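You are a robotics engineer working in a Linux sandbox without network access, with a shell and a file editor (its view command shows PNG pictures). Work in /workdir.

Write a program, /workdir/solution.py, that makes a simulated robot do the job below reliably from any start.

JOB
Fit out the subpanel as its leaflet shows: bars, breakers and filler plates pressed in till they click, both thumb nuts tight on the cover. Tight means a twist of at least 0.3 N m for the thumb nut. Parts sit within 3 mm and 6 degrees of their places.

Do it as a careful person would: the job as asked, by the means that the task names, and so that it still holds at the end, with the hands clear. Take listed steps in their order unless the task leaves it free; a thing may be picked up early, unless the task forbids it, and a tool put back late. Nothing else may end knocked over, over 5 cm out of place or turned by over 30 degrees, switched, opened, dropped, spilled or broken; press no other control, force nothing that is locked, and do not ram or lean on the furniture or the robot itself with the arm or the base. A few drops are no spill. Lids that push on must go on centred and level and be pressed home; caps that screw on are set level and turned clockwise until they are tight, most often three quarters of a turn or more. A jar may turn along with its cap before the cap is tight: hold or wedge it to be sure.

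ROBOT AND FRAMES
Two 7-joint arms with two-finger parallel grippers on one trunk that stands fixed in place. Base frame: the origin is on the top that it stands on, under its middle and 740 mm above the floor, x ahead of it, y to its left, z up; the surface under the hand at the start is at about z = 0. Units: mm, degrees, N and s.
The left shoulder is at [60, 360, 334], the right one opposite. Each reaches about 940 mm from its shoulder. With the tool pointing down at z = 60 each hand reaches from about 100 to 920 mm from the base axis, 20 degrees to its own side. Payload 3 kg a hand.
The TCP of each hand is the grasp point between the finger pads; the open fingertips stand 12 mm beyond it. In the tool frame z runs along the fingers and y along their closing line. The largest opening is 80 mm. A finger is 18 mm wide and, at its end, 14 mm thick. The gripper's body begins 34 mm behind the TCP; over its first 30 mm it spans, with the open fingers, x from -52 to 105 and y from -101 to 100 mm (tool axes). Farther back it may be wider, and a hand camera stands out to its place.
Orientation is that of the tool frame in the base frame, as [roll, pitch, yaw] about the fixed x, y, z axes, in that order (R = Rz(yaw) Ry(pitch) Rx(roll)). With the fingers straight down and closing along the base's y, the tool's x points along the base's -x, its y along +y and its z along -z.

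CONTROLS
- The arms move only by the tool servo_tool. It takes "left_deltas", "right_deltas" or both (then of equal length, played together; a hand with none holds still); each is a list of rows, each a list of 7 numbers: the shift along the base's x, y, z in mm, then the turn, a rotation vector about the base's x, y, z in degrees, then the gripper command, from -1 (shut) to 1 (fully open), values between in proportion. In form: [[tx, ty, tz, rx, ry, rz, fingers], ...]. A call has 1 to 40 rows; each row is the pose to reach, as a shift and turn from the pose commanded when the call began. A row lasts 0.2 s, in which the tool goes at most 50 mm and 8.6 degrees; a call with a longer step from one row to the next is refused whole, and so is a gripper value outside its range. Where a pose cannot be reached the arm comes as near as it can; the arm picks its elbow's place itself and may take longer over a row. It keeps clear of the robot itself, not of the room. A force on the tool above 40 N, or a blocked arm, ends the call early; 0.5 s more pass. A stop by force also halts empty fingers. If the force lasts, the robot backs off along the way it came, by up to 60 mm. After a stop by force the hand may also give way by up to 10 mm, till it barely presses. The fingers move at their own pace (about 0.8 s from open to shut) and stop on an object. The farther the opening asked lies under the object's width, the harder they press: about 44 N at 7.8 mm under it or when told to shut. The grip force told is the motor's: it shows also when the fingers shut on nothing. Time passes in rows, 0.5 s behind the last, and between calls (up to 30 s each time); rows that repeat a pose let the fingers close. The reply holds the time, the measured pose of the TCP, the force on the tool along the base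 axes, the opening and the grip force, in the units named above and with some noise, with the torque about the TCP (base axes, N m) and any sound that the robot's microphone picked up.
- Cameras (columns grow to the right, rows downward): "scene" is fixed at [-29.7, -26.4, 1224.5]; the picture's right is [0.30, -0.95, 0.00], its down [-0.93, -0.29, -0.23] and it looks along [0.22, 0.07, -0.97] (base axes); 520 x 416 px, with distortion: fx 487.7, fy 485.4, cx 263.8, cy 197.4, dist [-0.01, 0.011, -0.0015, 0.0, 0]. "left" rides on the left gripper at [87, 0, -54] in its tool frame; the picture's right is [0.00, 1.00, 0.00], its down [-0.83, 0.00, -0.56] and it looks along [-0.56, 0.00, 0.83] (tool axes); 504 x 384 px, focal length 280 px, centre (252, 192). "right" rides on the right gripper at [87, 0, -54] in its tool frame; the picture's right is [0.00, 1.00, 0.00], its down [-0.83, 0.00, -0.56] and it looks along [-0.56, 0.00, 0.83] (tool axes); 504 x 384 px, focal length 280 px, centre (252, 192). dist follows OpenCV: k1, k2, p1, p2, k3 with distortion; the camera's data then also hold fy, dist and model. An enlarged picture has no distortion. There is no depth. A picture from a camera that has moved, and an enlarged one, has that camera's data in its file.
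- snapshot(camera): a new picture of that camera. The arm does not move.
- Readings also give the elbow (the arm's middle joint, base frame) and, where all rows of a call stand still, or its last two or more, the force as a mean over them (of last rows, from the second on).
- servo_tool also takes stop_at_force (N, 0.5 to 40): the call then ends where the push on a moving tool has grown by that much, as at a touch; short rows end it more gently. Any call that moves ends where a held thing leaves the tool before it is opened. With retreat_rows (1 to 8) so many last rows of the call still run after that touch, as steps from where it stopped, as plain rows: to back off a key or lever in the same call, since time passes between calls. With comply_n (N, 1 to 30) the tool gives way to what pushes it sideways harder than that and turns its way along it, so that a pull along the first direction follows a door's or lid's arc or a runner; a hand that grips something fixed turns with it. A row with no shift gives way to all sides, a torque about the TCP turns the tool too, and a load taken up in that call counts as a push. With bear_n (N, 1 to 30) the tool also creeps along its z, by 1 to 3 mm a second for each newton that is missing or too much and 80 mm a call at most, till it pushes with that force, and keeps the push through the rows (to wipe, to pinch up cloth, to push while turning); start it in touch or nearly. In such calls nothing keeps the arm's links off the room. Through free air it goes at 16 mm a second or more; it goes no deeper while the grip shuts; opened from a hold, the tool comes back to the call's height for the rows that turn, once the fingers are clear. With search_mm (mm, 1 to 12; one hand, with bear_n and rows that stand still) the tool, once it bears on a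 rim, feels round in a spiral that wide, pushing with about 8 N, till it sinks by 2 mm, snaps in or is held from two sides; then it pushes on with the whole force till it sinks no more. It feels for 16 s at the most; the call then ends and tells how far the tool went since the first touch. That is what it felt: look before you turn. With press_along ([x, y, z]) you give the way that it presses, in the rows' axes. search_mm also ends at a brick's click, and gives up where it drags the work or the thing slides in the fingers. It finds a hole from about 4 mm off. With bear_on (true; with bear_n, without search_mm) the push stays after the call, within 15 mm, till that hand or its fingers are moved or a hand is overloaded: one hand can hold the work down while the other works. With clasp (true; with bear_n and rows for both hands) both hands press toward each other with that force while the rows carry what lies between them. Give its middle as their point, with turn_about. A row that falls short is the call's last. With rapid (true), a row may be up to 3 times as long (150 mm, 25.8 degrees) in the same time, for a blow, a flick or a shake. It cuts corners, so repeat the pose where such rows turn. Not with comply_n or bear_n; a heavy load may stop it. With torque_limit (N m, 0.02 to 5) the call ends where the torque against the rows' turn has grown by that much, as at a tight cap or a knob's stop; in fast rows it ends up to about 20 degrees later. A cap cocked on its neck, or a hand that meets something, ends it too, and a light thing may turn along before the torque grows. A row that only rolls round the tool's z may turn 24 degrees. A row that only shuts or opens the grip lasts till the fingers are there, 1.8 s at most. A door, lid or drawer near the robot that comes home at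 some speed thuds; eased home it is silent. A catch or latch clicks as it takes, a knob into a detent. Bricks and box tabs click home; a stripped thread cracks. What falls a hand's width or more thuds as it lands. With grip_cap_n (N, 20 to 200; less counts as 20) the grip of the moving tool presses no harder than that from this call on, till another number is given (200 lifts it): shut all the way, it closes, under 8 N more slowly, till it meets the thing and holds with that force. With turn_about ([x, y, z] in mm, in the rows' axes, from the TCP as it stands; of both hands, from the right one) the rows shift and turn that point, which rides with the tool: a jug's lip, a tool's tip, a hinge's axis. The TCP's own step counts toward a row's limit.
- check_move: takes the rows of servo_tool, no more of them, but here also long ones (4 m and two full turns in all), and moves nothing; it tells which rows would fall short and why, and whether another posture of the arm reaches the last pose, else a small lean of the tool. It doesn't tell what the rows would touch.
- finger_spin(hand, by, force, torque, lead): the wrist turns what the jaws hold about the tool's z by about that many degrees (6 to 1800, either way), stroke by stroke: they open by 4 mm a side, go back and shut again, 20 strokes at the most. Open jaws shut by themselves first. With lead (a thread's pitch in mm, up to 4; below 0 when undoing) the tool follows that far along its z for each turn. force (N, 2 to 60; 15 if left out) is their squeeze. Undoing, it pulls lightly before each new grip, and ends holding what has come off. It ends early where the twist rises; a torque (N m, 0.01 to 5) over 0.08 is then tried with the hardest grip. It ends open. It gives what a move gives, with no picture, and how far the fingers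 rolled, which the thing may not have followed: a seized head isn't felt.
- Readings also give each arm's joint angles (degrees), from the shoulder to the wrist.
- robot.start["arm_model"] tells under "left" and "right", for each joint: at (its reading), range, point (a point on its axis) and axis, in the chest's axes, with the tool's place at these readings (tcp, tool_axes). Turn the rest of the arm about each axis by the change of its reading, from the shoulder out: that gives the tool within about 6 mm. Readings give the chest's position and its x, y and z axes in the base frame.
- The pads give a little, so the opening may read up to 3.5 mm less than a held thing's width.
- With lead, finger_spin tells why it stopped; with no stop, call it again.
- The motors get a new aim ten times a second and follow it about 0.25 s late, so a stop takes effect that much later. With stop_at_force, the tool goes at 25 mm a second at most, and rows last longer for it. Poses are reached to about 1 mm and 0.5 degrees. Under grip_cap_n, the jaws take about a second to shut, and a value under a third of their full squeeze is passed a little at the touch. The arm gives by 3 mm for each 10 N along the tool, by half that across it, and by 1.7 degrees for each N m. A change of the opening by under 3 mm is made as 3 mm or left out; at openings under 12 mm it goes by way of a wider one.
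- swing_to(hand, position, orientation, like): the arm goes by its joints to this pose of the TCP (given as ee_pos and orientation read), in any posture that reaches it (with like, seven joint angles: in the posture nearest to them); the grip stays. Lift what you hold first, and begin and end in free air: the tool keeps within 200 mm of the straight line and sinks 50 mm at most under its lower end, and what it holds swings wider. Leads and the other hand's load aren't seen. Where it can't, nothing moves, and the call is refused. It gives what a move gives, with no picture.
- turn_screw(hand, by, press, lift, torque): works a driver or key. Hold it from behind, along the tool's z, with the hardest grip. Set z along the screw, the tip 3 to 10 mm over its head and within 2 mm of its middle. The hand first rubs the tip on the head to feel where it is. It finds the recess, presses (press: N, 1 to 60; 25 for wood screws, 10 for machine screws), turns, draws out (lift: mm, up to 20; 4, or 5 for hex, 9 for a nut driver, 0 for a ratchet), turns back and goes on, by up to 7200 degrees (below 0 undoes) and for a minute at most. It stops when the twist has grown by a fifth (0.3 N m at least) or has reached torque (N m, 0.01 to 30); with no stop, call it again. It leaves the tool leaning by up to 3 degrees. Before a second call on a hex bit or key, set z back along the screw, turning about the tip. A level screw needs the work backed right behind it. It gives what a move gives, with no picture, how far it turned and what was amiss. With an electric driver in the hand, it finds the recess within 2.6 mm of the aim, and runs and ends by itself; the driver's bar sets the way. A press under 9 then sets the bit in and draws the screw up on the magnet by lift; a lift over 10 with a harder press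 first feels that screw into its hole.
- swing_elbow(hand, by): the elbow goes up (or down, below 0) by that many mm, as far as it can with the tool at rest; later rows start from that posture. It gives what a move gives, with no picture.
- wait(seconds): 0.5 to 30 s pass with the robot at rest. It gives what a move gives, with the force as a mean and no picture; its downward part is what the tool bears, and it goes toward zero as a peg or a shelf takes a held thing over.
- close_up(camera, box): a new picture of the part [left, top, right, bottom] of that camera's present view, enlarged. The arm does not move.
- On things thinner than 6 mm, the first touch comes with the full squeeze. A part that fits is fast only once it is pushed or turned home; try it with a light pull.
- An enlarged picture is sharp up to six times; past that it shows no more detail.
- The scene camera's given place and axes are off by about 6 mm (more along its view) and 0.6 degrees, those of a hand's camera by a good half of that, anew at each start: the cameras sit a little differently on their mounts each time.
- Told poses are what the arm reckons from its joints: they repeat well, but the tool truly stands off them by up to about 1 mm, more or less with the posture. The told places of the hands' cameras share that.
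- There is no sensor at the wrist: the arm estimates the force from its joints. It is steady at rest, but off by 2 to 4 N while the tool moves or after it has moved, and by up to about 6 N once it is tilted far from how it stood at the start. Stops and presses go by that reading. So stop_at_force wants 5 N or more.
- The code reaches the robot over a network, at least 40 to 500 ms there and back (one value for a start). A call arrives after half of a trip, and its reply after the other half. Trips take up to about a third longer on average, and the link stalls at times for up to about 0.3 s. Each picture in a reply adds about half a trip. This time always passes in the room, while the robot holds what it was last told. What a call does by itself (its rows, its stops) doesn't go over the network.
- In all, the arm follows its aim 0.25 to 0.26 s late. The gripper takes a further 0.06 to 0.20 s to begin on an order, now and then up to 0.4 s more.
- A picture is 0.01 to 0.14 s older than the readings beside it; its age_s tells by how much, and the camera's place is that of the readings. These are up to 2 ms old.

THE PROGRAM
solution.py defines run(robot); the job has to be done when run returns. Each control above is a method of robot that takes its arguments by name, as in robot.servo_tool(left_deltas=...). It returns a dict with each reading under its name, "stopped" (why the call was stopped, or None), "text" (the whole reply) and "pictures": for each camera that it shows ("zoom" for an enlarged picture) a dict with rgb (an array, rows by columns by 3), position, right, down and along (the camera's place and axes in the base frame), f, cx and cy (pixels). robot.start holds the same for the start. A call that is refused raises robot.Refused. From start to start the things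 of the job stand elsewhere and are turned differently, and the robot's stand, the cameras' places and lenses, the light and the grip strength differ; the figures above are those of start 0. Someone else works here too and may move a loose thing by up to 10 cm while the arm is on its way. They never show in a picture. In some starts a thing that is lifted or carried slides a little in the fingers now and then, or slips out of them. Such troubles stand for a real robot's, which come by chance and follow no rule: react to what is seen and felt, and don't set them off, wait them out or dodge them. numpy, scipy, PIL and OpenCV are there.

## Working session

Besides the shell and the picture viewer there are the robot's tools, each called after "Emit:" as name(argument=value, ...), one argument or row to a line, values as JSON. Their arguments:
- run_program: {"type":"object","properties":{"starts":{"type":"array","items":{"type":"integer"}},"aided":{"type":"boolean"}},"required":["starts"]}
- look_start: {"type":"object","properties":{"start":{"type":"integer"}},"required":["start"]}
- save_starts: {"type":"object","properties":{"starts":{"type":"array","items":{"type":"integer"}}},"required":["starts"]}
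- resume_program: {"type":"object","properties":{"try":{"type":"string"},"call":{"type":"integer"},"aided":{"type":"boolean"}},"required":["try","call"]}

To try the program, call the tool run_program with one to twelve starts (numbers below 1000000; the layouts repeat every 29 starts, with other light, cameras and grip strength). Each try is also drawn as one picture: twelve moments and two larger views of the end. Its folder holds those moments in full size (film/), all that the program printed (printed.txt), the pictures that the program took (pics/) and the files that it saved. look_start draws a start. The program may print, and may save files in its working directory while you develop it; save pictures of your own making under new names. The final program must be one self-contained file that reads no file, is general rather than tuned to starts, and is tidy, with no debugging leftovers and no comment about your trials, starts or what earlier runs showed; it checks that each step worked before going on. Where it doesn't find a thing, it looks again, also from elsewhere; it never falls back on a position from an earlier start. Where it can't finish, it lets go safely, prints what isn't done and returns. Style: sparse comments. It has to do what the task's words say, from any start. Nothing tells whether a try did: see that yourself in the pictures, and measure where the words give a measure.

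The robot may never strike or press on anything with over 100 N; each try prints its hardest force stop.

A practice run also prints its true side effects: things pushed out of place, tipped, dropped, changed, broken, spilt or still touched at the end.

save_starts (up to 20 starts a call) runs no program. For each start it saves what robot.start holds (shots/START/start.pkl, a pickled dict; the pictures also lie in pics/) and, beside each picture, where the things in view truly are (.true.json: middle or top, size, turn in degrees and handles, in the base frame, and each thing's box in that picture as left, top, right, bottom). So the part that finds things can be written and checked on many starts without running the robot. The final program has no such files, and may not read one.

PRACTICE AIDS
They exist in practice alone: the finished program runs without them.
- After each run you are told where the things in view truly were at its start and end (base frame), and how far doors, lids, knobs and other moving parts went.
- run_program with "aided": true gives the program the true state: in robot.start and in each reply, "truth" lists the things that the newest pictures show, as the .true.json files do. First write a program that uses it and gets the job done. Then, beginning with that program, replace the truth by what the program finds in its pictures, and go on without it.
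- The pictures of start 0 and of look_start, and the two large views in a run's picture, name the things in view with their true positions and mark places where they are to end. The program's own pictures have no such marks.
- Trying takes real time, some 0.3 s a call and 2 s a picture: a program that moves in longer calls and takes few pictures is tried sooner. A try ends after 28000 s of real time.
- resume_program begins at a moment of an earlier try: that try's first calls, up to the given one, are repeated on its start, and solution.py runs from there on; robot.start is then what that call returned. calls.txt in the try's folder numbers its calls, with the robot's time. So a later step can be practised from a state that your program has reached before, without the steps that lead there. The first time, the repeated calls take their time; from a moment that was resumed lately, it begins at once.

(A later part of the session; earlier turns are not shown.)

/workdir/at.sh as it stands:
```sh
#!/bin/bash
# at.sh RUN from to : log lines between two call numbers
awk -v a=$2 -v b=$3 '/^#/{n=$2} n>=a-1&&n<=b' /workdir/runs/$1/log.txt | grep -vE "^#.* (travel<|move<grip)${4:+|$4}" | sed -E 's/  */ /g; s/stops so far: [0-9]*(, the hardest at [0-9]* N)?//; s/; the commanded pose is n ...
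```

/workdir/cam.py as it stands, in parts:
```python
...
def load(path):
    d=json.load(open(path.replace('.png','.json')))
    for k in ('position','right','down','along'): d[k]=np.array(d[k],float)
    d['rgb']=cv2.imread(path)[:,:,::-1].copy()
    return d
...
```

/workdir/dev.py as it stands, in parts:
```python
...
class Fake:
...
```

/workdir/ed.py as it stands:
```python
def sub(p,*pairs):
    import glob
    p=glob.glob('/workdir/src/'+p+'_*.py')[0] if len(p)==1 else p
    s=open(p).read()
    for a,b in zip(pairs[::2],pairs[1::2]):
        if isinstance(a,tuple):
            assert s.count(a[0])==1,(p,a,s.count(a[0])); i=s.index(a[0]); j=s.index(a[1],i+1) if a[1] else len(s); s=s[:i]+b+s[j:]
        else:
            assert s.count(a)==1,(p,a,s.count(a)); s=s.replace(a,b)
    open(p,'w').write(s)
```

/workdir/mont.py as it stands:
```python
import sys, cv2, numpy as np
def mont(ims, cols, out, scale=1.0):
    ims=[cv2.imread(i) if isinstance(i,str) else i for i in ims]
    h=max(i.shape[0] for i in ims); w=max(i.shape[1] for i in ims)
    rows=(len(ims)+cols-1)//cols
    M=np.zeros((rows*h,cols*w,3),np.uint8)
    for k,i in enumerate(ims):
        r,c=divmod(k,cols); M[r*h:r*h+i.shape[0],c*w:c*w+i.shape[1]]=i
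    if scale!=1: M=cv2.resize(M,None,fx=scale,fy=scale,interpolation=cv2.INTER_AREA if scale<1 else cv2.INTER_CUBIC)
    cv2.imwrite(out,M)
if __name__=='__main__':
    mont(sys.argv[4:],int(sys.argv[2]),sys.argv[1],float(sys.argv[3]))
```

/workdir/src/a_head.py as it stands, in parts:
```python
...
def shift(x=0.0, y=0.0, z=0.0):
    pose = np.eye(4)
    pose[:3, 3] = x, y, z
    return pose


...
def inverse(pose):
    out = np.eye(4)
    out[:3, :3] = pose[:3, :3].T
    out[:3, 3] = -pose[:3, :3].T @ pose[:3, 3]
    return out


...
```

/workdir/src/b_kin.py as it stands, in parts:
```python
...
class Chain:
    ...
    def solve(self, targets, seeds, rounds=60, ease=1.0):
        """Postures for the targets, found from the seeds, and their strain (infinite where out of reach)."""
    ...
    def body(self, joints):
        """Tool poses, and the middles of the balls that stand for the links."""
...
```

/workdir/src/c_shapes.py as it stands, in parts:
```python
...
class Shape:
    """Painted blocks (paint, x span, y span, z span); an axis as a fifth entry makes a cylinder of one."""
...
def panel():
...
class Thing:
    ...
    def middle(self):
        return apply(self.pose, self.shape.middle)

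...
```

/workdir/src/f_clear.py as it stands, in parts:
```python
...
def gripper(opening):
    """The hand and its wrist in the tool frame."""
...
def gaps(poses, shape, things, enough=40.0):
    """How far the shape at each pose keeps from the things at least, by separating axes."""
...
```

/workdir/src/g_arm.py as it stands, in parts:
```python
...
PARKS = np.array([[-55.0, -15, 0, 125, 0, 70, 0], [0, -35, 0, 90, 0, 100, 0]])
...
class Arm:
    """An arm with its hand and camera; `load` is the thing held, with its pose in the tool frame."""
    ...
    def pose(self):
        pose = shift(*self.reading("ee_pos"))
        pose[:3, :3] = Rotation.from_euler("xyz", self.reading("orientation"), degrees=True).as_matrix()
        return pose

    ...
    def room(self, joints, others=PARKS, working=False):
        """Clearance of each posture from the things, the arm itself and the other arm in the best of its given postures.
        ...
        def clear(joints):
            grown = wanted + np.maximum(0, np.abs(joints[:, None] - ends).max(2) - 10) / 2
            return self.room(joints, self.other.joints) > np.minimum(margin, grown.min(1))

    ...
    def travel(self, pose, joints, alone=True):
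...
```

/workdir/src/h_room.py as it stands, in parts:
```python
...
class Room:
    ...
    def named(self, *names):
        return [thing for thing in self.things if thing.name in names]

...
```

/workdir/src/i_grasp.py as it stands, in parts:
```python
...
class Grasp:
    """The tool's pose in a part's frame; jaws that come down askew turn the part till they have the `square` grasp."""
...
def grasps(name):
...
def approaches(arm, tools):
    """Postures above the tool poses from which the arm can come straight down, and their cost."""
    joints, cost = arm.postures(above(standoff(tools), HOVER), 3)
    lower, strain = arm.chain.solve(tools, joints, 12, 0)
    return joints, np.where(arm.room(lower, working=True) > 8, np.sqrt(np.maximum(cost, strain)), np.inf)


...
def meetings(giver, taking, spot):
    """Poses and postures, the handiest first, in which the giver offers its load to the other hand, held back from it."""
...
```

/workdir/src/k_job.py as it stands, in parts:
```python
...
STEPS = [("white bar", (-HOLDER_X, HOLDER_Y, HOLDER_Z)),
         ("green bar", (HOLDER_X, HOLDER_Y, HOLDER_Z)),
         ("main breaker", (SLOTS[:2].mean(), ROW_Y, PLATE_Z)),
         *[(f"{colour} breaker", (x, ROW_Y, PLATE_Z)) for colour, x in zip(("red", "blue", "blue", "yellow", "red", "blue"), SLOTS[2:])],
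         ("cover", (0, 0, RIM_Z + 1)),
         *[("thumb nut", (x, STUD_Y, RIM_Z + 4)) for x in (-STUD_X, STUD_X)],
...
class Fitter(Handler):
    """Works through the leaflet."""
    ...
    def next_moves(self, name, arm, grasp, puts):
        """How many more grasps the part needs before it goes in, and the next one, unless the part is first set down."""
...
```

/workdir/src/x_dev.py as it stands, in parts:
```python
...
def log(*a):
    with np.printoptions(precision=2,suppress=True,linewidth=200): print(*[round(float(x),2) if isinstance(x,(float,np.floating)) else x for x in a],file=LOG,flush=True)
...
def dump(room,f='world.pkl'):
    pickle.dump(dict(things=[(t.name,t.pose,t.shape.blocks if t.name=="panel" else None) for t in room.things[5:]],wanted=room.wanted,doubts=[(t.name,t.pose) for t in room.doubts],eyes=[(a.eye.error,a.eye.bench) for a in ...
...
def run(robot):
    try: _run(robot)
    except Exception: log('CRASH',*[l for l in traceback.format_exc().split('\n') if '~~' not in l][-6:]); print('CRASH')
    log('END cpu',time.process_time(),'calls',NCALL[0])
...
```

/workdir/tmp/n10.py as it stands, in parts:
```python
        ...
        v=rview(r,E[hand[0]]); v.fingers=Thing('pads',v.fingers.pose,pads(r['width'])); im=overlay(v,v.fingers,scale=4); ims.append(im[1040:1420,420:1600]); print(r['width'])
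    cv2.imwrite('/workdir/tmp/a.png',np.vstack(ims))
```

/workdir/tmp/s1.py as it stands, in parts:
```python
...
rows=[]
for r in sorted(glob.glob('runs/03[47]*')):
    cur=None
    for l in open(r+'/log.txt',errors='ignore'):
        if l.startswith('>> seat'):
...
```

```bash
cd /workdir && cat > tmp/r1.py <<'E'
import sys; sys.path.insert(0,'/workdir')
from dev import *
def setup(run,n,lj,rj,lw,rw):
    f=Fitter(Fake(int(run.split('start')[1]))); w=pickle.load(open(f'runs/{run}/w{n}.pkl','rb'))
    f.things+=[Thing(n,p,ff and Shape(*ff) or None) for n,p,ff in w['things']]; f.panel=f.named('panel')[0]
    for a,l,j,wd in zip(f.arms,w['loads'],(lj,rj),(lw,rw)):
        a.load=l and Thing(*l[:2]); a.readings[a.hand+'_joint angles']=j; a.readings[a.hand+'_width']=wd
    return f
if __name__=='__main__':
    f=setup('037_start148',248,[62.2, 20.9, 12.4, 115.8, -54.8, 72.0, 32.9],[29.7, 28.6, 9.8, 110.1, 3.7, 90.2, -51.9],37.6,16)
    for a in f.arms:
        print(a.hand,a.room(a.joints,a.other.joints),a.room(a.joints))
        print(a.chain.body(a.joints)[1][0].round())
        for p in PARKS:
            print(a.room(np.linspace(a.joints,p,20),a.other.joints).round())
E
OMP_NUM_THREADS=1 python3 tmp/r1.py; ls runs/037_start148/film | head -20
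```

```text
left [28.46] [11.58]
[[   7.  332.  334.]
 [ 113.  388.  334.]
 [  78.  325.  437.]
 [  92.  300.  511.]
 [ 105.  275.  585.]
 [  84.  171.  604.]
 [ 180.  199.  597.]
 [ 161.   90.  616.]
 [ 174.   25.  547.]
 [ 186.  -32.  486.]
 [ 154.  -58.  408.]
 [ 153. -104.  344.]
 [ 206. -132.  381.]]
[ 28.  14. -34. -75. -91. -73. -46. -22.  24.  40.  40.  40.  40.  40.  40.  40.  40.  40.  40.  40.]
[ 28.  25. -26. -66. -78. -84. -70. -42.   2.  40.  40.  40.  40.  40.  40.  40.  40.  40.  40.  40.]
right [24.48] [24.48]
[[  90. -412.  334.]
 [  30. -308.  334.]
 [ 106. -334.  431.]
 [ 139. -315.  500.]
 [ 172. -296.  570.]
 [ 277. -277.  568.]
 [ 216. -198.  577.]
 [ 325. -176.  584.]
 [ 372. -132.  513.]
 [ 413.  -93.  450.]
 [ 414.  -17.  405.]
 [ 443.   30.  350.]
 [ 483.  -26.  341.]]
[24. 34. 31. 27. 22. 18. 14. 10.  7.  4.  1. -1. -3. -5. -5. -6. -6. -5. -3. -2.]
[24. 35. 37. 35. 34. 32. 31. 29. 27. 26. 24. 23. 21. 20. 18. 17. 16. 14. 13. 12.]
00_0s.png
01_20s.png
02_50s.png
03_68s.png
04_106s.png
05_141s.png
06_180s.png
07_213s.png
08_264s.png
09_314s.png
10_392s.png
11_459s.png
```

```bash
cd /workdir && cat > tmp/r2.py <<'E'
import sys; sys.path.insert(0,'/workdir'); sys.path.insert(0,'/workdir/tmp')
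from r1 import *
cases=[]
for r in sorted(glob.glob('runs/03[47]*')):
    n=0
    for l in open(r+'/log.txt',errors='ignore'):
        if l.startswith('#'): n=int(l.split()[1])
        if l.startswith('>> hand_over') and os.path.exists(f'{r}/w{n}.pkl'):
            f=setup(r[5:],n,PARKS[0],PARKS[0],40,40)
            g=next(a for a in f.arms if a.load); w=pickle.load(open(f'{r}/w{n}.pkl','rb')); ld=[x for x in w['loads'] if x][0]
            g.grasp=Grasp(inverse(ld[1]),ld[2]); g.readings[g.hand+'_width']=ld[2]
            name=g.load.name; place=[p for nm,p in STEPS if nm==name][0]
            puts=f.puts(Thing(name,np.eye(4)),place,grasps(name)+[g.grasp]); mv,put=f.next_moves(name,g,g.grasp,puts)
            if not put: continue
            for k,(offer,wait) in enumerate(itertools.islice(meetings(g,put.grasp,(380,f.panel.middle[1]-300)),4)):
                gj=g.chain.solve((offer[0]@shift(z=-70))[None],offer[1],12,0)[0][0]; tj=g.other.chain.solve((wait[0]@shift(z=70))[None],wait[1],12,0)[0][0]
                cases.append(dict(run=r[5:],n=n,k=k,giver=g.hand,gj=gj,tj=tj,name=name,grasp=put.grasp.pose,width=put.grasp.width,tool=put.pose@put.grasp.pose,mv=mv))
    print(r,len(cases),flush=True)
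pickle.dump(cases,open('tmp/meet.pkl','wb'))
E
time OMP_NUM_THREADS=1 python3 tmp/r2.py | tail -1
```

```text
runs/037_start171 156
real	0m36.262s
user	0m36.117s
sys	0m0.112s
```

```bash
cd /workdir && cat > tmp/r3.py <<'E'
import sys; sys.path.insert(0,'/workdir'); sys.path.insert(0,'/workdir/tmp')
from r1 import *
cases=pickle.load(open('tmp/meet.pkl','rb'))[int(sys.argv[1])::2]
LOG=[]
def swing(s,j,pose=None,splits=3):
    LOG.append((s.hand[0],int(s.room(np.linspace(s.joints,j,30),s.other.joints).min()))); s.readings[s.hand+'_joint angles']=j
Arm.swing=swing; Arm.call=lambda *a,**k:None; Arm.move=lambda *a,**k:None
for c in cases:
    js=(c['gj'],c['tj']) if c['giver']=='left' else (c['tj'],c['gj'])
    f=setup(c['run'],c['n'],*js,30,30); g=getattr(f,c['giver']); t=g.other; g.load=None; t.load=Thing(c['name'],inverse(c['grasp']))
    j,cost=approaches(t,c['tool'][None])
    if c['mv']>2 or np.isinf(cost[0]): continue
    LOG.clear(); t0=time.time(); wl,wr=[a.chain.body(a.joints)[1][0,-1] for a in f.arms]
    try: t.travel(None,j[0]); res='ok'
    except Setback as e: res='FAIL'
    print(c['run'],c['n'],c['k'],c['giver'],res,round(time.time()-t0,1),'dy',int(wl[1]-wr[1]),'dx',int(wl[0]-wr[0]),min([x[1] for x in LOG],default=None),len(LOG),flush=True)
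E
export OMP_NUM_THREADS=1; (python3 tmp/r3.py 0 > tmp/r3a.txt & python3 tmp/r3.py 1 > tmp/r3b.txt; wait); cat tmp/r3[ab].txt | wc -l; cat tmp/r3[ab].txt | awk '$5=="FAIL" || $6>1.0 || $11<15'; echo; cat tmp/r3[ab].txt | awk '{print int($8/50)*50}' | sort -n | uniq -c
```

```text
156
034_start116 148 0 left ok 0.7 dy 85 dx -292 -5 5
034_start116 148 2 left ok 0.3 dy 319 dx -205 -5 4
034_start116 196 0 left ok 1.2 dy 84 dx -289 -2 4
034_start116 196 2 left ok 0.3 dy 317 dx -204 -2 4
034_start117 177 0 left ok 10.6 dy -31 dx -273 14 5
034_start122 151 0 left ok 0.3 dy 305 dx -203 9 4
034_start122 151 2 left ok 1.0 dy 76 dx -280 9 5
034_start122 208 0 left ok 1.3 dy 81 dx -294 -5 3
034_start122 208 2 left ok 0.2 dy 319 dx -210 -5 3
034_start123 164 2 left ok 1.8 dy 131 dx -286 -3 6
034_start123 214 0 left ok 1.1 dy 83 dx -290 -1 4
034_start123 214 2 left ok 0.3 dy 318 dx -205 -1 4
034_start124 182 0 left ok 0.2 dy 339 dx -163 -5 4
034_start124 182 2 left ok 0.2 dy 363 dx -52 -5 4
034_start124 230 0 left ok 0.2 dy 337 dx -173 -5 4
034_start124 230 2 left ok 0.2 dy 366 dx -61 -5 4
034_start125 204 0 left ok 0.3 dy 245 dx -241 -3 4
034_start125 204 2 left FAIL 9.3 dy -94 dx -258 None 0
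034_start132 153 2 left ok 1.0 dy 148 dx -293 -5 5
034_start134 166 0 left ok 0.2 dy 338 dx -175 -5 4
034_start134 166 2 left ok 0.2 dy 235 dx -246 -5 4
034_start134 245 2 right ok 0.1 dy 160 dx -166 9 2
034_start139 165 0 left ok 0.1 dy 353 dx -148 -5 3
034_start139 165 2 left ok 2.6 dy -52 dx -285 -30 5
034_start139 211 0 left ok 0.6 dy 145 dx -279 10 4
034_start142 237 2 left ok 0.7 dy 143 dx -291 -5 3
034_start144 150 2 left ok 0.8 dy 139 dx -289 -4 4
034_start144 220 0 left ok 0.9 dy 85 dx -292 -5 4
034_start144 220 2 left ok 0.3 dy 319 dx -206 -5 4
037_start117 196 0 left ok 10.3 dy -31 dx -272 14 5
037_start117 196 2 left ok 0.3 dy 104 dx 342 14 3
037_start142 212 2 left ok 0.5 dy 143 dx -291 -5 4
037_start146 191 0 left ok 1.6 dy 81 dx -294 -5 5
037_start146 191 2 left ok 0.5 dy 319 dx -209 -5 5
037_start147 195 0 left ok 0.9 dy 136 dx -292 -6 3
037_start147 195 2 left ok 0.2 dy 288 dx -215 -6 3
037_start148 187 0 left ok 1.4 dy 85 dx -292 -5 5
037_start148 187 2 left ok 0.3 dy 320 dx -205 -5 4
037_start148 234 0 left FAIL 6.9 dy -106 dx -276 None 0
037_start150 217 2 left ok 1.0 dy 130 dx -286 -3 5
037_start150 267 0 left ok 10.8 dy -31 dx -272 14 5
037_start150 267 2 left ok 0.5 dy 103 dx 342 14 3
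037_start155 215 0 left ok 0.3 dy 323 dx -168 9 5
037_start155 215 2 left ok 5.4 dy 58 dx -283 -22 6
037_start155 304 0 right ok 0.1 dy 262 dx -292 1 2
037_start156 160 0 left ok 0.1 dy -98 dx 277 9 3
037_start156 160 2 left ok 0.8 dy 119 dx -298 9 5
037_start156 208 0 left ok 11.4 dy -33 dx -271 13 5
037_start156 208 2 left ok 0.3 dy 105 dx 342 12 3
037_start157 307 0 left ok 0.3 dy 98 dx -287 -3 4
037_start157 307 2 left ok 0.3 dy 321 dx -191 -3 3
037_start158 268 0 left ok 1.9 dy 111 dx -290 -3 4
037_start158 268 2 left ok 0.2 dy 355 dx -15 -3 4
037_start159 183 0 left ok 0.2 dy 338 dx -174 -5 4
037_start159 183 2 left ok 0.2 dy 235 dx -246 -5 4
037_start171 227 2 left ok 0.7 dy 143 dx -291 -5 4
034_start116 148 1 left ok 0.3 dy 242 dx -245 -5 5
034_start116 148 3 left FAIL 11.3 dy -99 dx -257 None 0
034_start116 196 1 left ok 0.2 dy 240 dx -245 -2 3
034_start116 196 3 left FAIL 10.3 dy -98 dx -253 None 0
034_start117 177 1 left ok 0.8 dy 142 dx -278 9 4
034_start117 177 3 left ok 3.4 dy -28 dx -281 15 5
034_start122 151 1 left ok 0.3 dy 311 dx -91 9 4
034_start122 208 1 left ok 0.2 dy 240 dx -249 -6 4
034_start122 208 3 left FAIL 8.3 dy -104 dx -257 None 0
034_start123 164 1 left ok 0.3 dy 335 dx -164 -3 4
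034_start123 164 3 left FAIL 9.3 dy -56 dx -275 None 0
034_start123 214 1 left ok 0.2 dy 240 dx -245 -1 3
034_start123 214 3 left FAIL 11.2 dy -99 dx -253 None 0
034_start124 182 1 left ok 0.2 dy 230 dx -249 -4 4
034_start124 230 1 left ok 0.4 dy 224 dx -257 -5 4
034_start125 204 1 left ok 0.4 dy 320 dx -200 -3 4
034_start125 204 3 left ok 4.3 dy 72 dx -279 27 6
034_start125 321 3 right ok 2.6 dy -93 dx 280 21 5
034_start132 153 1 left ok 0.4 dy 349 dx -153 -5 4
034_start132 153 3 left FAIL 11.6 dy -45 dx -290 None 0
034_start132 251 3 right ok 4.5 dy -57 dx 296 27 6
034_start134 166 1 left ok 2.1 dy 75 dx -291 -5 4
034_start134 166 3 left ok 8.6 dy 62 dx -284 11 5
034_start139 165 1 left ok 1.2 dy 137 dx -290 -5 3
034_start139 165 3 left ok 0.2 dy 287 dx -215 -5 3
034_start139 211 1 left ok 1.4 dy -29 dx -276 10 4
034_start139 211 3 left ok 0.1 dy 150 dx -290 5 3
034_start142 237 1 left ok 0.2 dy 345 dx -157 -5 4
034_start142 237 3 left FAIL 10.7 dy -49 dx -286 None 0
034_start144 150 1 left ok 0.3 dy 341 dx -160 -4 4
034_start144 150 3 left FAIL 10.0 dy -51 dx -282 None 0
034_start144 220 1 left ok 0.2 dy 243 dx -245 -5 4
034_start144 220 3 left FAIL 9.8 dy -99 dx -258 None 0
037_start117 196 1 left ok 1.5 dy 141 dx -278 9 5
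037_start117 196 3 left ok 2.5 dy -28 dx -281 14 5
037_start142 212 1 left ok 0.2 dy 345 dx -157 -5 4
037_start142 212 3 left FAIL 11.4 dy -49 dx -286 None 0
037_start146 191 1 left ok 0.3 dy 240 dx -249 -5 4
037_start146 191 3 left FAIL 9.3 dy -103 dx -257 None 0
037_start147 195 1 left ok 0.1 dy 356 dx -145 -6 3
037_start147 195 3 left ok 3.6 dy 124 dx -284 17 3
037_start148 187 1 left ok 0.3 dy 242 dx -246 -5 4
037_start148 187 3 left FAIL 10.2 dy -100 dx -257 None 0
037_start148 234 1 left ok 1.6 dy 70 dx -299 20 4
037_start150 217 1 left ok 0.4 dy 334 dx -165 -3 4
037_start150 217 3 left FAIL 9.9 dy -57 dx -275 None 0
037_start150 267 1 left ok 1.2 dy 141 dx -278 9 4
037_start150 267 3 left ok 3.7 dy -28 dx -281 14 4
037_start155 215 1 left ok 0.1 dy 214 dx -248 6 4
037_start155 215 3 left ok 0.3 dy 352 dx -59 9 5
037_start155 304 3 right ok 2.6 dy 235 dx -233 -5 2
037_start156 160 1 left FAIL 8.1 dy -63 dx -299 None 0
037_start156 160 3 left ok 0.1 dy 362 dx -159 9 2
037_start156 208 1 left ok 1.1 dy 140 dx -278 9 4
037_start156 208 3 left ok 2.3 dy -30 dx -280 14 4
037_start157 307 1 left ok 0.3 dy 251 dx -234 -3 3
037_start157 307 3 left FAIL 9.2 dy -85 dx -259 None 0
037_start158 179 1 right ok 0.1 dy 221 dx -144 -6 2
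037_start158 268 1 left ok 0.2 dy 264 dx -221 -3 4
037_start159 183 1 left ok 1.8 dy 76 dx -291 -5 5
037_start159 183 3 left ok 2.6 dy 63 dx -283 15 6
037_start171 227 1 left ok 0.2 dy 345 dx -156 -5 4
037_start171 227 3 left ok 3.0 dy -49 dx -286 9 5

      4 -100
     22 -50
     13 0
     17 50
     30 100
      3 150
     19 200
     13 250
     26 300
      9 350
```

```bash
cd /workdir && python3 - <<'E'
from ed import sub
sub('i','''    cost[gaps(tools @ offer @ shift(z=70), gripper(60), giver.things) < 15] = np.inf
''','''    spread = (giver.chain.body(own)[1] - giver.other.chain.body(their)[1])[:, -1, 1] * np.sign(giver.chain.points[0, 1])
    cost += np.maximum(0, 220 - spread) / 40  # crossed wrists are hard to part again
    cost[(spread < 50) | (gaps(tools @ offer @ shift(z=70), gripper(60), giver.things) < 15)] = np.inf
''')
E
export OMP_NUM_THREADS=1; python3 tmp/r2.py | tail -1;  (python3 tmp/r3.py 0 > tmp/r3a.txt & python3 tmp/r3.py 1 > tmp/r3b.txt; wait); cat tmp/r3[ab].txt | wc -l; cat tmp/r3[ab].txt | awk '$5=="FAIL" || $6>3.0 || $11<-6'; echo; cat tmp/r3[ab].txt | awk '$3==0{print int($8/50)*50}' | sort -n | uniq -c
```

```text
runs/037_start171 156
156
037_start155 304 3 right ok 3.5 dy 235 dx -233 -5 2

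     11 200
      8 250
     13 300
      7 350
```

```bash
cd /workdir && ./at.sh 037_start142 338 392 | grep -a "locate\|>>\|SETBACK" | cut -c1-200; echo;  ./at.sh 037_start117 228 320 | grep -a "locate\|>>\|SETBACK" | cut -c1-200; grep -a "AUDIT BAD" runs/037_start1{17,46}/log.txt
```

```text
 locate 0.8s ['red breaker'] [520. -300. 34.5] -> red breaker [521.07 -299.89 34.5 ] z [-0. 0. 1.] x [0.5 -0.87 0. ] 0.36
>> pick red breaker [521.07 -299.89 34.5 ] right 2.42 46 [0. 0. 57.] [-0. -0. -1.]
 locate 0.8s ['red breaker'] [521.07 -299.89 34.5 ] -> red breaker [521.43 -300.94 34.5 ] z [0. -0. 1.] x [-0.5 0.87 0. ] 0.64
SETBACK 346 the red breaker lies differently
>> pick red breaker [521.43 -300.94 34.5 ] right 2.36 46 [0. 0. 57.] [-0. -0. -1.]
 locate 0.8s ['red breaker'] [521.43 -300.94 34.5 ] -> red breaker [522.24 -300.76 34.5 ] z [-0. 0. 1.] x [0.5 -0.86 0. ] 0.69
SETBACK 350 the red breaker lies differently
>> pick red breaker [522.24 -300.76 34.5 ] right 5.41 46 [0. 0. 57.] [-0. -0. -1.]
 locate 0.7s ['red breaker'] [522.24 -300.76 34.5 ] -> red breaker [521.4 -300.84 34.5 ] z [0. -0. 1.] x [-0.5 0.86 0. ] 0.62
SETBACK 354 the red breaker lies differently
>> pick red breaker [521.4 -300.84 34.5 ] right 5.36 46 [0. 0. 57.] [-0. -0. -1.]
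 locate 0.8s ['red breaker'] [521.4 -300.84 34.5 ] -> red breaker [522.18 -300.96 34.5 ] z [-0. 0. 1.] x [0.5 -0.86 0. ] 0.69
SETBACK 358 the red breaker lies differently
>> pick red breaker [522.18 -300.96 34.5 ] right 7.6 25.0 [0. 0. 42.] [-0. -0. -1.]
 locate 0.8s ['red breaker'] [522.18 -300.96 34.5 ] -> red breaker [521.79 -300.75 34.5 ] z [-0. 0. 1.] x [0.51 -0.86 0. ] 0.76
>> set_down [519.98 -219.96 0. ] [0. 0. 1.]
 locate 0.8s ['red breaker'] [520. -220. 34.5] -> red breaker [517.49 -222.43 34.5 ] z [0. 0. 1.] x [0.5 -0.87 0. ] 0.71
>> pick red breaker [517.49 -222.43 34.5 ] right 2.43 46 [0. 0. 57.] [-0. -0. -1.]
 locate 0.7s ['red breaker'] [517.49 -222.43 34.5 ] -> red breaker [516.91 -222.71 34.5 ] z [0. -0. 1.] x [-0.5 0.87 0. ] 0.64
SETBACK 383 the red breaker lies differently
>> pick red breaker [516.91 -222.71 34.5 ] right 2.4 46 [0. 0. 57.] [-0. -0. -1.]
 locate 0.8s ['red breaker'] [516.91 -222.71 34.5 ] -> red breaker [517.79 -222.83 34.5 ] z [-0. 0. 1.] x [0.5 -0.87 0. ] 0.67
SETBACK 387 the red breaker lies differently
>> pick red breaker [517.79 -222.83 34.5 ] left 3.54 46 [0. 0. 57.] [-0. -0. -1.]

>> put_in green bar call 230 t 407.1
>> drag green bar [449.89 92.33 7.41] left 0.26 [48. 48.] -24.0 50.0 [0. 18.91 7.5 ] [-0. -1. 0.]
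 locate 5.6s ['green bar'] [449.89 92.33 7.41] -> green bar [447.94 97.11 12. ] z [-0. 0. 1.] x [0.07 1. -0. ] 0.62
SETBACK 238 the green bar lies differently
>> drag green bar [447.94 97.11 12. ] left 0.42 [36. 12.] -36.0 41.0 [0. 0. 36.] [-0. -0. -1.]
 locate 4.9s ['green bar'] [447.94 97.11 12. ] -> green bar [447.41 96.84 12. ] z [-0. 0. 1.] x [-0.07 -1. 0. ] 0.65
 locate 4.4s ['green bar'] [483.29 108.77 12. ] -> green bar [469.89 107.28 12. ] z [-0. 0. 1.] x [0.41 0.91 -0. ] 0.65
SETBACK 252 the green bar lies differently
>> drag green bar [469.89 107.28 12. ] left 0.56 [0. 0.] -36.0 41.0 [0. 0. 36.] [-0. -0. -1.]
 locate 3.8s ['green bar'] [469.89 107.28 12. ] -> green bar [470.22 107.02 12. ] z [-0. 0. 1.] x [-0.41 -0.91 0. ] 0.68
 locate 3.8s ['green bar'] [469.02 107.66 12. ] -> green bar [469.1 107.81 12. ] z [-0. 0. 1.] x [0.45 0.89 -0. ] 0.7
SETBACK 266 the green bar lies differently
>> drag green bar [469.1 107.81 12. ] left 0.57 [0. 24.] -24.0 41.0 [0. 0. 36.] [-0. -0. -1.]
 locate 4.0s ['green bar'] [469.1 107.81 12. ] -> green bar [469.04 107.71 12. ] z [-0. 0. 1.] x [-0.45 -0.89 0. ] 0.7
 locate 3.9s ['green bar'] [468.8 131.8 12. ] -> green bar [465.91 123.27 12. ] z [0. 0. 1.] x [0.62 0.78 -0. ] 0.72
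SETBACK 279 the green bar lies differently
>> pick green bar [465.91 123.27 12. ] right 10.85 44.61 [12. 0. 14.] [0. 0. -1.]
 locate 6.3s ['green bar'] [465.91 123.27 12. ] -> green bar [467.53 122.97 12. ] z [-0. -0. 1.] x [-0.62 -0.79 -0. ] 0.65
>> take_stock [472.41 114.83] ['green bar']
 locate 1.2s ['thumb nut'] [454.14 267.92 9. ] -> thumb nut [453.46 267.6 9. ] z [0. 0. 1.] x [0.97 -0.25 -0. ] 0.56
 locate 0.7s ['main breaker'] [467.8 115.21 15. ] -> None
>> take_stock [582.41 114.83] ['green bar']
 locate 4.5s ['green bar'] [447.05 104.3 15. ] -> green bar [464.48 110.84 7.41] z [-0.11 0.97 -0.21] x [-0.99 -0.11 0. ] 0.5
 locate 0.2s ['thumb nut'] [764.02 -99.59 15. ] -> None
>> pick green bar [464.48 110.84 7.41] left 8.96 24 [-38. 8.52 12. ] [0.26 -0.97 -0. ]
 locate 4.8s ['green bar'] [464.48 110.84 7.41] -> green bar [466.58 114.78 12. ] z [0. -0. 1.] x [0.99 0.11 -0. ] 0.84
SETBACK 310 the green bar lies differently
>> pick green bar [466.58 114.78 12. ] right 3.51 16 [0. 0. 14.] [-0. -0. -1.]
 locate 4.6s ['green bar'] [466.58 114.78 12. ] -> green bar [468.08 114.16 12. ] z [0. -0. 1.] x [-0.99 -0.11 -0. ] 0.76
runs/037_start117/log.txt:AUDIT BAD green bar [452.68  96.7    7.41] 5.72 102.0 0 0.52
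runs/037_start146/log.txt:AUDIT BAD green bar [452.08  97.79   7.41] 5.38 102.0 0 0.52
```

```bash
cd /workdir && cat src/e_find.py
```

```text
# ---------------------------------------------------------------- finding things

# How things come to rest, and how likely each way is.
RESTS = {
    "breaker": [(np.eye(4), 1), (turn(Y, -90), 1), (turn(Y, 90), 1), *[(turn(X, angle), 0.85) for angle in (90, -90, 137, -137, -155)]],
    "bar": [(np.eye(4), 1), (turn(X, 102), 1), (turn(X, 180), 0.6)],
    "plate": [(np.eye(4), 1), (turn(Y, 80), 0.9), (turn(Y, 122), 0.9), (turn(Y, 180), 0.7)],
    "nut": [(np.eye(4), 1), *[(turn(X, angle), 0.9) for angle in (90, 49, 180)]],
}
KEY_PAINTS = {"red breaker": RED, "blue breaker": BLUE, "yellow breaker": YELLOW, "green bar": GREEN,
              "thumb nut": BRASS, "main breaker": WHITE, "white bar": WHITE, "filler plate": BLACK}
WORK_LOW, WORK_HIGH = np.array([-40, -680]), np.array([780, 820])
TRUST = operator.attrgetter("trust")


def settled(shape, pose, floor=0.0):
    return shift(z=floor - apply(pose, shape.edges[0])[:, 2].min()) @ pose


def search(view, name, spot, others, spread, floor=0.0, yaws=range(0, 360, 15)):
    """Tries the thing in all its resting poses round a spot; gives the best scores with their poses and odds."""
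    shape = SHAPES[name]
    thing, origin = Thing(name, np.eye(4)), view.pose[:3, 3]
    cell = max(1.5, 0.38 * np.sqrt(shape.radius), shape.radius / 24)
    inner = int(1.25 * shape.radius / cell) + 2
    outer = inner + int(spread / cell)
    ticks = np.arange(-outer, outer + 1) * cell
    plane = np.stack(np.meshgrid(spot[0] + ticks, spot[1] + ticks, [floor + 15]), -1)[:, :, 0]
    rays, pixels = unit(plane - origin), view.project(plane)
    depth, behind, _ = (v.reshape(plane.shape[:2]) for v in cast([view.fingers, *others], origin, rays.reshape(-1, 3)))
    misfits = np.array([sample(image, pixels) for image in view.misfits])
    clear = view.inside(pixels) & (behind != ANY) & (origin[2] + depth * rays[..., 2] < floor + 8)
    unexplained = np.take_along_axis(misfits, behind[None], 0)[0] * clear
    gains = ((unexplained - misfits) * clear).astype(np.float32)
    core = rays[outer - inner:outer + inner + 1, outer - inner:outer + inner + 1]

    def attempt(lying, yaw):
        pose = shift(*spot[:2]) @ turn(Z, yaw) @ lying
        _, paints, hit = (v.reshape(core.shape[:2]) for v in cast([thing.at(pose)], origin, core.reshape(-1, 3)))
        body = (hit == 0).astype(np.float32)
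        score = -0.5 * cv2.matchTemplate(unexplained, cv2.dilate(body, np.ones((5, 5))) - body, cv2.TM_CCORR)
        for paint in set(shape.paints) - {ANY}:
            score += cv2.matchTemplate(gains[paint], (paints == paint).astype(np.float32), cv2.TM_CCORR)
        _, best, _, place = cv2.minMaxLoc(score)
        return best * cell ** 2, shift(*(np.array(place) - (outer - inner)) * cell) @ pose, yaw

    results, by_score = [], operator.itemgetter(0)
    for rest, odds in RESTS.get(thing.kind, [(np.eye(4), 1)]):
        lying = settled(shape, rest, floor)
        lying = shift(*-apply(lying, shape.middle)[:2]) @ lying
        rough = max((attempt(lying, yaw) for yaw in yaws), key=by_score)[2]
        score, pose, _ = max((attempt(lying, rough + fine) for fine in range(-9, 10, 3)), key=by_score)
        results.append((score * odds, pose, odds))
    return sorted(results, key=by_score, reverse=True)


def agreement(view, thing, others):
    """How well the picture's colours bear out the thing (1 at best), the area they explain and the share in sight."""
    origin = view.pose[:3, 3]
    corners = view.project(apply(thing.pose, thing.shape.corners))
    scale = view.focal / apply(inverse(view.pose), thing.middle)[2]
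    cell = max(0.8, thing.shape.radius / 50)
    low, high = np.clip([corners.min(0) - 6 * scale, corners.max(0) + 6 * scale], -view.size, 2 * view.size)
    if scale <= 0 or (high - low).min() < 3 * cell * scale:
        return 0.0, 0.0, 0.0
    pixels = np.stack(np.meshgrid(*[np.arange(a, b, cell * scale) for a, b in zip(low, high)]), -1)
    rays = view.rays(pixels).reshape(-1, 3)
    depth, paints, _ = (v.reshape(pixels.shape[:2]) for v in cast([thing], origin, rays))
    back, behind, _ = (v.reshape(pixels.shape[:2]) for v in cast([view.fingers, *others], origin, rays))
    body = np.isfinite(depth)
    seen = body & (depth < back + 1) & view.inside(pixels) & (paints != ANY)
    if seen.sum() < 20:
        return 0.0, 0.0, 0.0
    misfits = np.array([sample(image, pixels) for image in view.misfits])
    own, other = (np.take_along_axis(misfits, v[None], 0)[0] for v in (paints, behind))
    # Upright faces are lit by the bench and take on its colour.
    height = np.where(body, depth, 0) * rays[:, 2].reshape(body.shape)
    own = np.where(np.hypot(*np.gradient(height)) > 0.4 * cell, np.minimum(own, misfits[TABLE] + 0.1), own)
    ring = (cv2.dilate(body.astype(np.uint8), np.ones((11, 11))) > cv2.dilate(body.astype(np.uint8), np.ones((5, 5))))
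    ring &= view.inside(pixels) & (behind != ANY)
    spill = other[ring].sum() / max(ring.sum(), 20)
    worst = max(own[seen & (paints == paint)].sum() / max((seen & (paints == paint)).sum(), 0.1 * seen.sum())
                for paint in np.unique(paints[seen]))
    gain = ((other - own)[seen].sum() - 0.5 * other[ring].sum()) * cell ** 2
    return 1 - max(0.5 * (own[seen].mean() + worst), 0.8 * spill), gain, seen.sum() / body.sum()


def spots(view, paint, others):
    """Middles of the patches of a paint that nothing known accounts for, the largest first."""
    pixels = np.argwhere((view.misfits[paint] < 0.3) & (view.misfits[TABLE] > 0.6))[:, ::-1]
    origin, rays = view.pose[:3, 3], view.rays(pixels)
    ground = origin + rays * ((15 - origin[2]) / np.minimum(rays[:, 2:], -0.1))
    keep = ((ground[:, :2] > WORK_LOW) & (ground[:, :2] < WORK_HIGH)).all(1) & (rays[:, 2] < -0.7)
    pixels, rays, ground = pixels[keep], rays[keep], ground[keep]
    scale = view.focal / origin[2]
    for nudge in 4 * np.array([X, -X, Y, -Y]):
        keep = cast([view.fingers, *others], origin + nudge, rays)[1] == TABLE
        pixels, rays, ground = pixels[keep], rays[keep], ground[keep]
    mask = np.zeros(view.size[::-1], np.uint8)
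    mask[pixels[:, 1], pixels[:, 0]] = 1
    labels = cv2.connectedComponents(cv2.dilate(mask, np.ones((int(6 * scale) + 1,) * 2)))[1][pixels[:, 1], pixels[:, 0]]
    areas = np.bincount(labels) / scale ** 2
    least = 400 if paint in (BLACK, WHITE) else 120
    return [np.median(ground[labels == k], 0) for k in np.argsort(-areas) if least < areas[k] < 6000]


def holes_seen(view, poses):
    """For each pose of a bar, how clearly its row of dark holes shows in the picture, from 0 to 1."""
    marks = np.array([(x + along, 5.5, 15.8 + up) for x in SCREWS for along, up in ((0, 0), (-4.5, 0), (4.5, 0), (0, -4), (0, 4))])
    sides = np.sign(((view.pose[:3, 3] - poses[:, :3, 3]) * poses[:, :3, 1]).sum(1))
    points = np.where(sides[:, None, None] > 0, marks, marks * (1, -1, 1)) @ poses[:, :3, :3].transpose(0, 2, 1) + poses[:, None, :3, 3]
    light = tones(sample(view.smooth, view.project(points)))[0].reshape(len(poses), len(SCREWS), -1)
    return np.clip((light[..., 1:].min(2) - light[..., 0]) / 0.25, 0, 1).mean(1)


def lying_bars(view, name, spot, spread):
    """The two poses of a bar on its side that the clearest row of holes near the spot allows, if there is such a row."""
    lying = settled(SHAPES[name], turn(X, 102))
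    hole, ticks = apply(lying, (0, 5.5, 15.8)), np.arange(-spread - 10, spread + 10, 0.8)
    plane = np.stack(np.meshgrid(spot[0] + ticks, spot[1] + ticks, hole[2:]), -1)[:, :, 0]
    light = tones(sample(view.smooth, view.project(plane)))[0]
    dips = cv2.erode(light, cv2.circle(np.zeros((11, 11), np.uint8), (5, 5), 5, 1)) - light
    turns = np.array([turn(Z, yaw) @ shift(*-hole) @ lying for yaw in range(0, 360, 2)]).reshape(2, -1, 4, 4)
    poses = np.concatenate([shift(*place) @ turns for place in plane.reshape(-1, 3)[np.argsort(-dips.ravel())[:150]]], 1)
    seen = holes_seen(view, poses[0])
    return poses[:, seen.argmax()] if seen.max() > 0.6 else []


def judged(view, name, pose, others):
    """The thing fitted from that pose, with how far it can be trusted and how much of the picture it explains."""
    thing, fits, holes = Thing(name, pose), [], 0.0
    for yaw in (0, 8, -8):
        guess = thing.at(nudged(pose, np.r_[0, 0, 0, yaw * Z], shift(*thing.middle)))
        fits.append(fit(guess, [view], others, reaches=(5, 4, 2.5, 1.5, 1)))
        if not 0.4 < fits[0][1] < 0.7:
            break
    thing.pose, share = max(fits, key=operator.itemgetter(1))
    if thing.kind == "bar":
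        guesses = [pose] + [thing.pose @ shift(x) for x in (0, -10, 10, -20, 20) if share > 0.4]
        fits = [fit(thing.at(guess), [view], others, reaches=(2, 1)) for guess in guesses]
        thing.pose, share, holes = max(((*trial, holes_seen(view, trial[0][None])[0]) for trial in fits),
                                       key=lambda trial: trial[1] + trial[2] + agreement(view, thing.at(trial[0]), others)[0] / 2)
    match, gain, sight = agreement(view, thing, others)
    possible = gaps(thing.pose[None], thing.shape, others)[0] > -7
    thing.trust = match * max(share, holes) * min(1, sight / 0.8) * possible
    return thing, (gain + 2000 * holes ** 2) * (0.5 + share) * match


def locate(view, names, spot, others, spread=45, hint=None):
    """The best borne-out thing with one of the names near the spot; None if there is none."""
    best, most = None, 0.0
    for name in names:
        found = search(view, name, spot, others, spread)
        guesses = [(pose, odds) for score, pose, odds in found[:4] if score > max(50, 0.6 * found[0][0])]
        if name.endswith("bar"):
            guesses += [(pose, 1) for pose in lying_bars(view, name, spot, spread)]
        for pose, odds in guesses + ([] if hint is None else [(hint.pose, 1.05)]):
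            thing, merit = judged(view, name, pose, others)
            if thing.trust > (np.clip(0.6 * hint.trust, 0.18, 0.3) if odds > 1 else 0.42) and merit * odds > most:
                best, most, thing.trust = thing, merit * odds, thing.trust * min(1, odds)
    return best


class Survey:
    """A view, with how much better than the known things each paint explains its pixels."""

    def __init__(self, view, others):
        self.view, misfits = view, np.array(view.misfits)[:, ::2, ::2]
        self.rays = view.rays(np.stack(np.meshgrid(*[np.arange(0, size, 2) for size in view.size]), -1))
        hits = cast([view.fingers, *others], view.pose[:3, 3], self.rays.reshape(-1, 3))
        self.depth, behind, _ = (values.reshape(misfits.shape[1:]) for values in hits)
        known = np.take_along_axis(misfits, behind[None], 0)
        shaded = np.where(np.isin(behind, (GREY, WHITE, METAL)), misfits[BLACK] + 0.15, 1)
        self.gains = (np.minimum(known, shaded) - misfits) * (behind != ANY)
        self.gains[WHITE:COPPER] *= 2

    def seeds(self, paint, count):
        """Points that may lie on something unknown of this paint."""
        odds = cv2.erode(self.gains[paint], np.ones((3, 3))).clip(1e-3).astype(float).ravel() ** 4
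        rays, origin = CHANCE.choice(self.rays.reshape(-1, 3), count, p=odds / odds.sum()), self.view.pose[:3, 3]
        return origin + rays * (CHANCE.uniform(5, 105, (count, 1)) - origin[2]) / rays[:, 2:]

    def score(self, poses, points, normals, paints):
        local = (inverse(self.view.pose) @ poses).astype(np.float32)
        places = local[:, :3, :3] @ points.T.astype(np.float32) + local[:, :3, 3:]
        depth = np.linalg.norm(places, axis=1)
        facing = -(local[:, :3, :3] @ normals.T.astype(np.float32) * places).sum(1) / depth
        pixels = (self.view.centre[:, None] + self.view.focal * places[:, :2] / places[:, 2:]).transpose(0, 2, 1)
        inside = self.view.inside(pixels)
        columns, rows = (pixels / 2 + 0.5).astype(int).transpose(2, 0, 1) * inside
        return (self.gains[paints, rows, columns] * facing.clip(0) * inside * (depth < self.depth[rows, columns] + 3)).sum(1)


def tumbled(views, name, others):
    """A part at whatever height and tilt it has come to rest, as well as views from several sides bear one out."""
    shape, surveys = SHAPES[name], [Survey(view, others) for view in views]
    points, _, paints = shape.skin
    ground = np.stack(np.meshgrid(*map(np.arange, WORK_LOW, WORK_HIGH, (3, 3)), [0], indexing="ij"), -1)[:, :, 0]
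    heights = 1e6 - cast(others, 1e6 * Z, unit(ground - 1e6 * Z).reshape(-1, 3))[0].reshape(ground.shape[:2])

    def score(poses, stride=1):
        x, y, z = (poses[:, :3, :3] @ points[::stride].T + poses[:, :3, 3:]).transpose(1, 0, 2)
        sunk = sample(heights, (np.stack([y, x], -1) - WORK_LOW[::-1]) / 3) - z
        seen = [survey.score(poses, *[values[::stride] for values in shape.skin]) for survey in surveys]
        return np.mean(seen, 0) - (sunk / 10 - 0.2).clip(0, 1).sum(1)

    def shaken(poses, size):
        jolts = np.tile(np.eye(4), (len(poses), 1, 1))
        jolts[:, :3, :3] = Rotation.from_rotvec(CHANCE.normal(0, 2 * size / shape.radius, (len(poses), 3))).as_matrix()
        jolts[:, :3, 3] = shape.middle - jolts[:, :3, :3] @ shape.middle + CHANCE.normal(0, size, (len(poses), 3))
        return poses @ jolts

    poses = np.tile(np.eye(4), (8000 * len(views), 1, 1))
    poses[:, :3, :3] = Rotation.from_quat(CHANCE.normal(size=(len(poses), 4))).as_matrix()
    anchors = CHANCE.choice(points[paints == KEY_PAINTS[name]], len(poses))
    poses[:, :3, 3] = np.concatenate([survey.seeds(KEY_PAINTS[name], 8000) for survey in surveys]) - (poses[:, :3, :3] @ anchors[..., None])[..., 0]
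    scores = score(poses, 5)
    for count, size, stride in ((400, 0.12, 3), (100, 0.06, 2), (30, 0.025, 1)):
        poses = poses[np.argsort(-scores)[:count]]
        scores = score(poses, stride)
        for _ in range(50):
            trials = shaken(poses, size * shape.radius)
            gained = score(trials, stride) - scores
            poses[gained > 0], scores = trials[gained > 0], scores + gained.clip(0)
    found = []
    for pose in poses[np.argsort(-scores)]:
        part = Thing(name, pose)
        if len(found) < 10 and all(max(apart(nearest_twin(part, other.pose), other.pose)) > 8 for other in found):
            part.pose, share = fit(part, views, others, FREE, (6, 5, 4, 3, 2, 1.5, 1))
            matches, gains, sights = np.transpose([agreement(view, part, others) for view in views])
            possible = abs(gaps(part.pose[None], shape, others)[0]) < 7 and gains.sum() > 0
            part.trust = share * (matches @ sights) / max(sights.sum(), 1.5) * possible
            found.append(part)
    return max(found, key=TRUST)


def twins(thing):
    """The thing's pose and all others that its symmetry makes the same."""
    if thing.kind == "nut":
        return [thing.pose @ turn(Z, yaw) for yaw in range(0, 360, 30)]
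    return [thing.pose, thing.pose @ turn(Z, 180)] if thing.kind in ("bar", "plate") else [thing.pose]


def nearest_twin(thing, pose):
    twin = min(twins(thing), key=lambda twin: apart(twin, pose)[1])
    return twin @ turn(Z, between(twin, pose)[3:] @ twin[:3, 2]) if thing.kind == "nut" else twin
```

```bash
cd /workdir; ./at.sh 037_start142 336 363 | grep -a "close_up"; cat vw.py; sed -n '/^def breaker/,/^def /p' src/c_shapes.py; python3 vw.py 037_start142 3 1 342r 346r 350r 346 350 354
```

```text
# 336 r look<gauge<gauge close_up
# 342 r look<confirm<set_down close_up
# 346 r look<confirm<pick close_up
# 350 r look<confirm<pick close_up
# 354 r look<confirm<pick close_up
# 358 r look<confirm<pick close_up
# 362 r look<confirm<pick close_up
"""vw.py RUN cols scale n n n : pictures with the believed things (before the picture) drawn -> tmp/a.png"""
from dev import *
run='runs/'+sys.argv[1]; R={r['n']:r for r in records(run)}; ims=[]; ns=sorted(R)
for a in sys.argv[4:]:
    raw=a.endswith('r'); n=int(a.rstrip('r')); n=min(ns,key=lambda k:abs(k-n)); r=R[n]; v=rview(r); T=rthings(r); sc=float(sys.argv[3])*504/v.size[0]
    im=cv2.resize(v.rgb[:,:,::-1],None,fx=sc,fy=sc,interpolation=cv2.INTER_AREA)
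    if not raw:
        for t in ([Thing(r['load'][0],v.fingers.pose@r['load'][1])] if r['load'] else T[5:]):
            try: im=overlay(v,t,[o for o in T if o is not t],scale=sc,im=im)
            except Exception as e: pass
    cv2.putText(im,f"{n} {r['hand'][0]} {r['who'][5:]}",(3,14),0,.45,(0,255,255),1); ims.append(im)
c=int(sys.argv[2]); h,w=max(i.shape[0] for i in ims),max(i.shape[1] for i in ims); M=np.zeros((h*-(-len(ims)//c),w*c,3),np.uint8)
for k,i in enumerate(ims): M[k//c*h:k//c*h+i.shape[0],k%c*w:k%c*w+i.shape[1]]=i
cv2.imwrite('tmp/a.png',M)
def breaker(paint, poles=1):
    half = poles * PITCH / 2 - 0.2
    return Shape((BLACK, span(half), span(38), (0, 44)),
                 (paint, span(half), span(23), (44, 58)),
                 (BLACK, span(half - 6.3), (-8.5, -1), (58, 69)),
                 (WHITE, span(0.1, half), (-29.5, 17.5), (15.6, 38)))


def bar(paint, screws):
```

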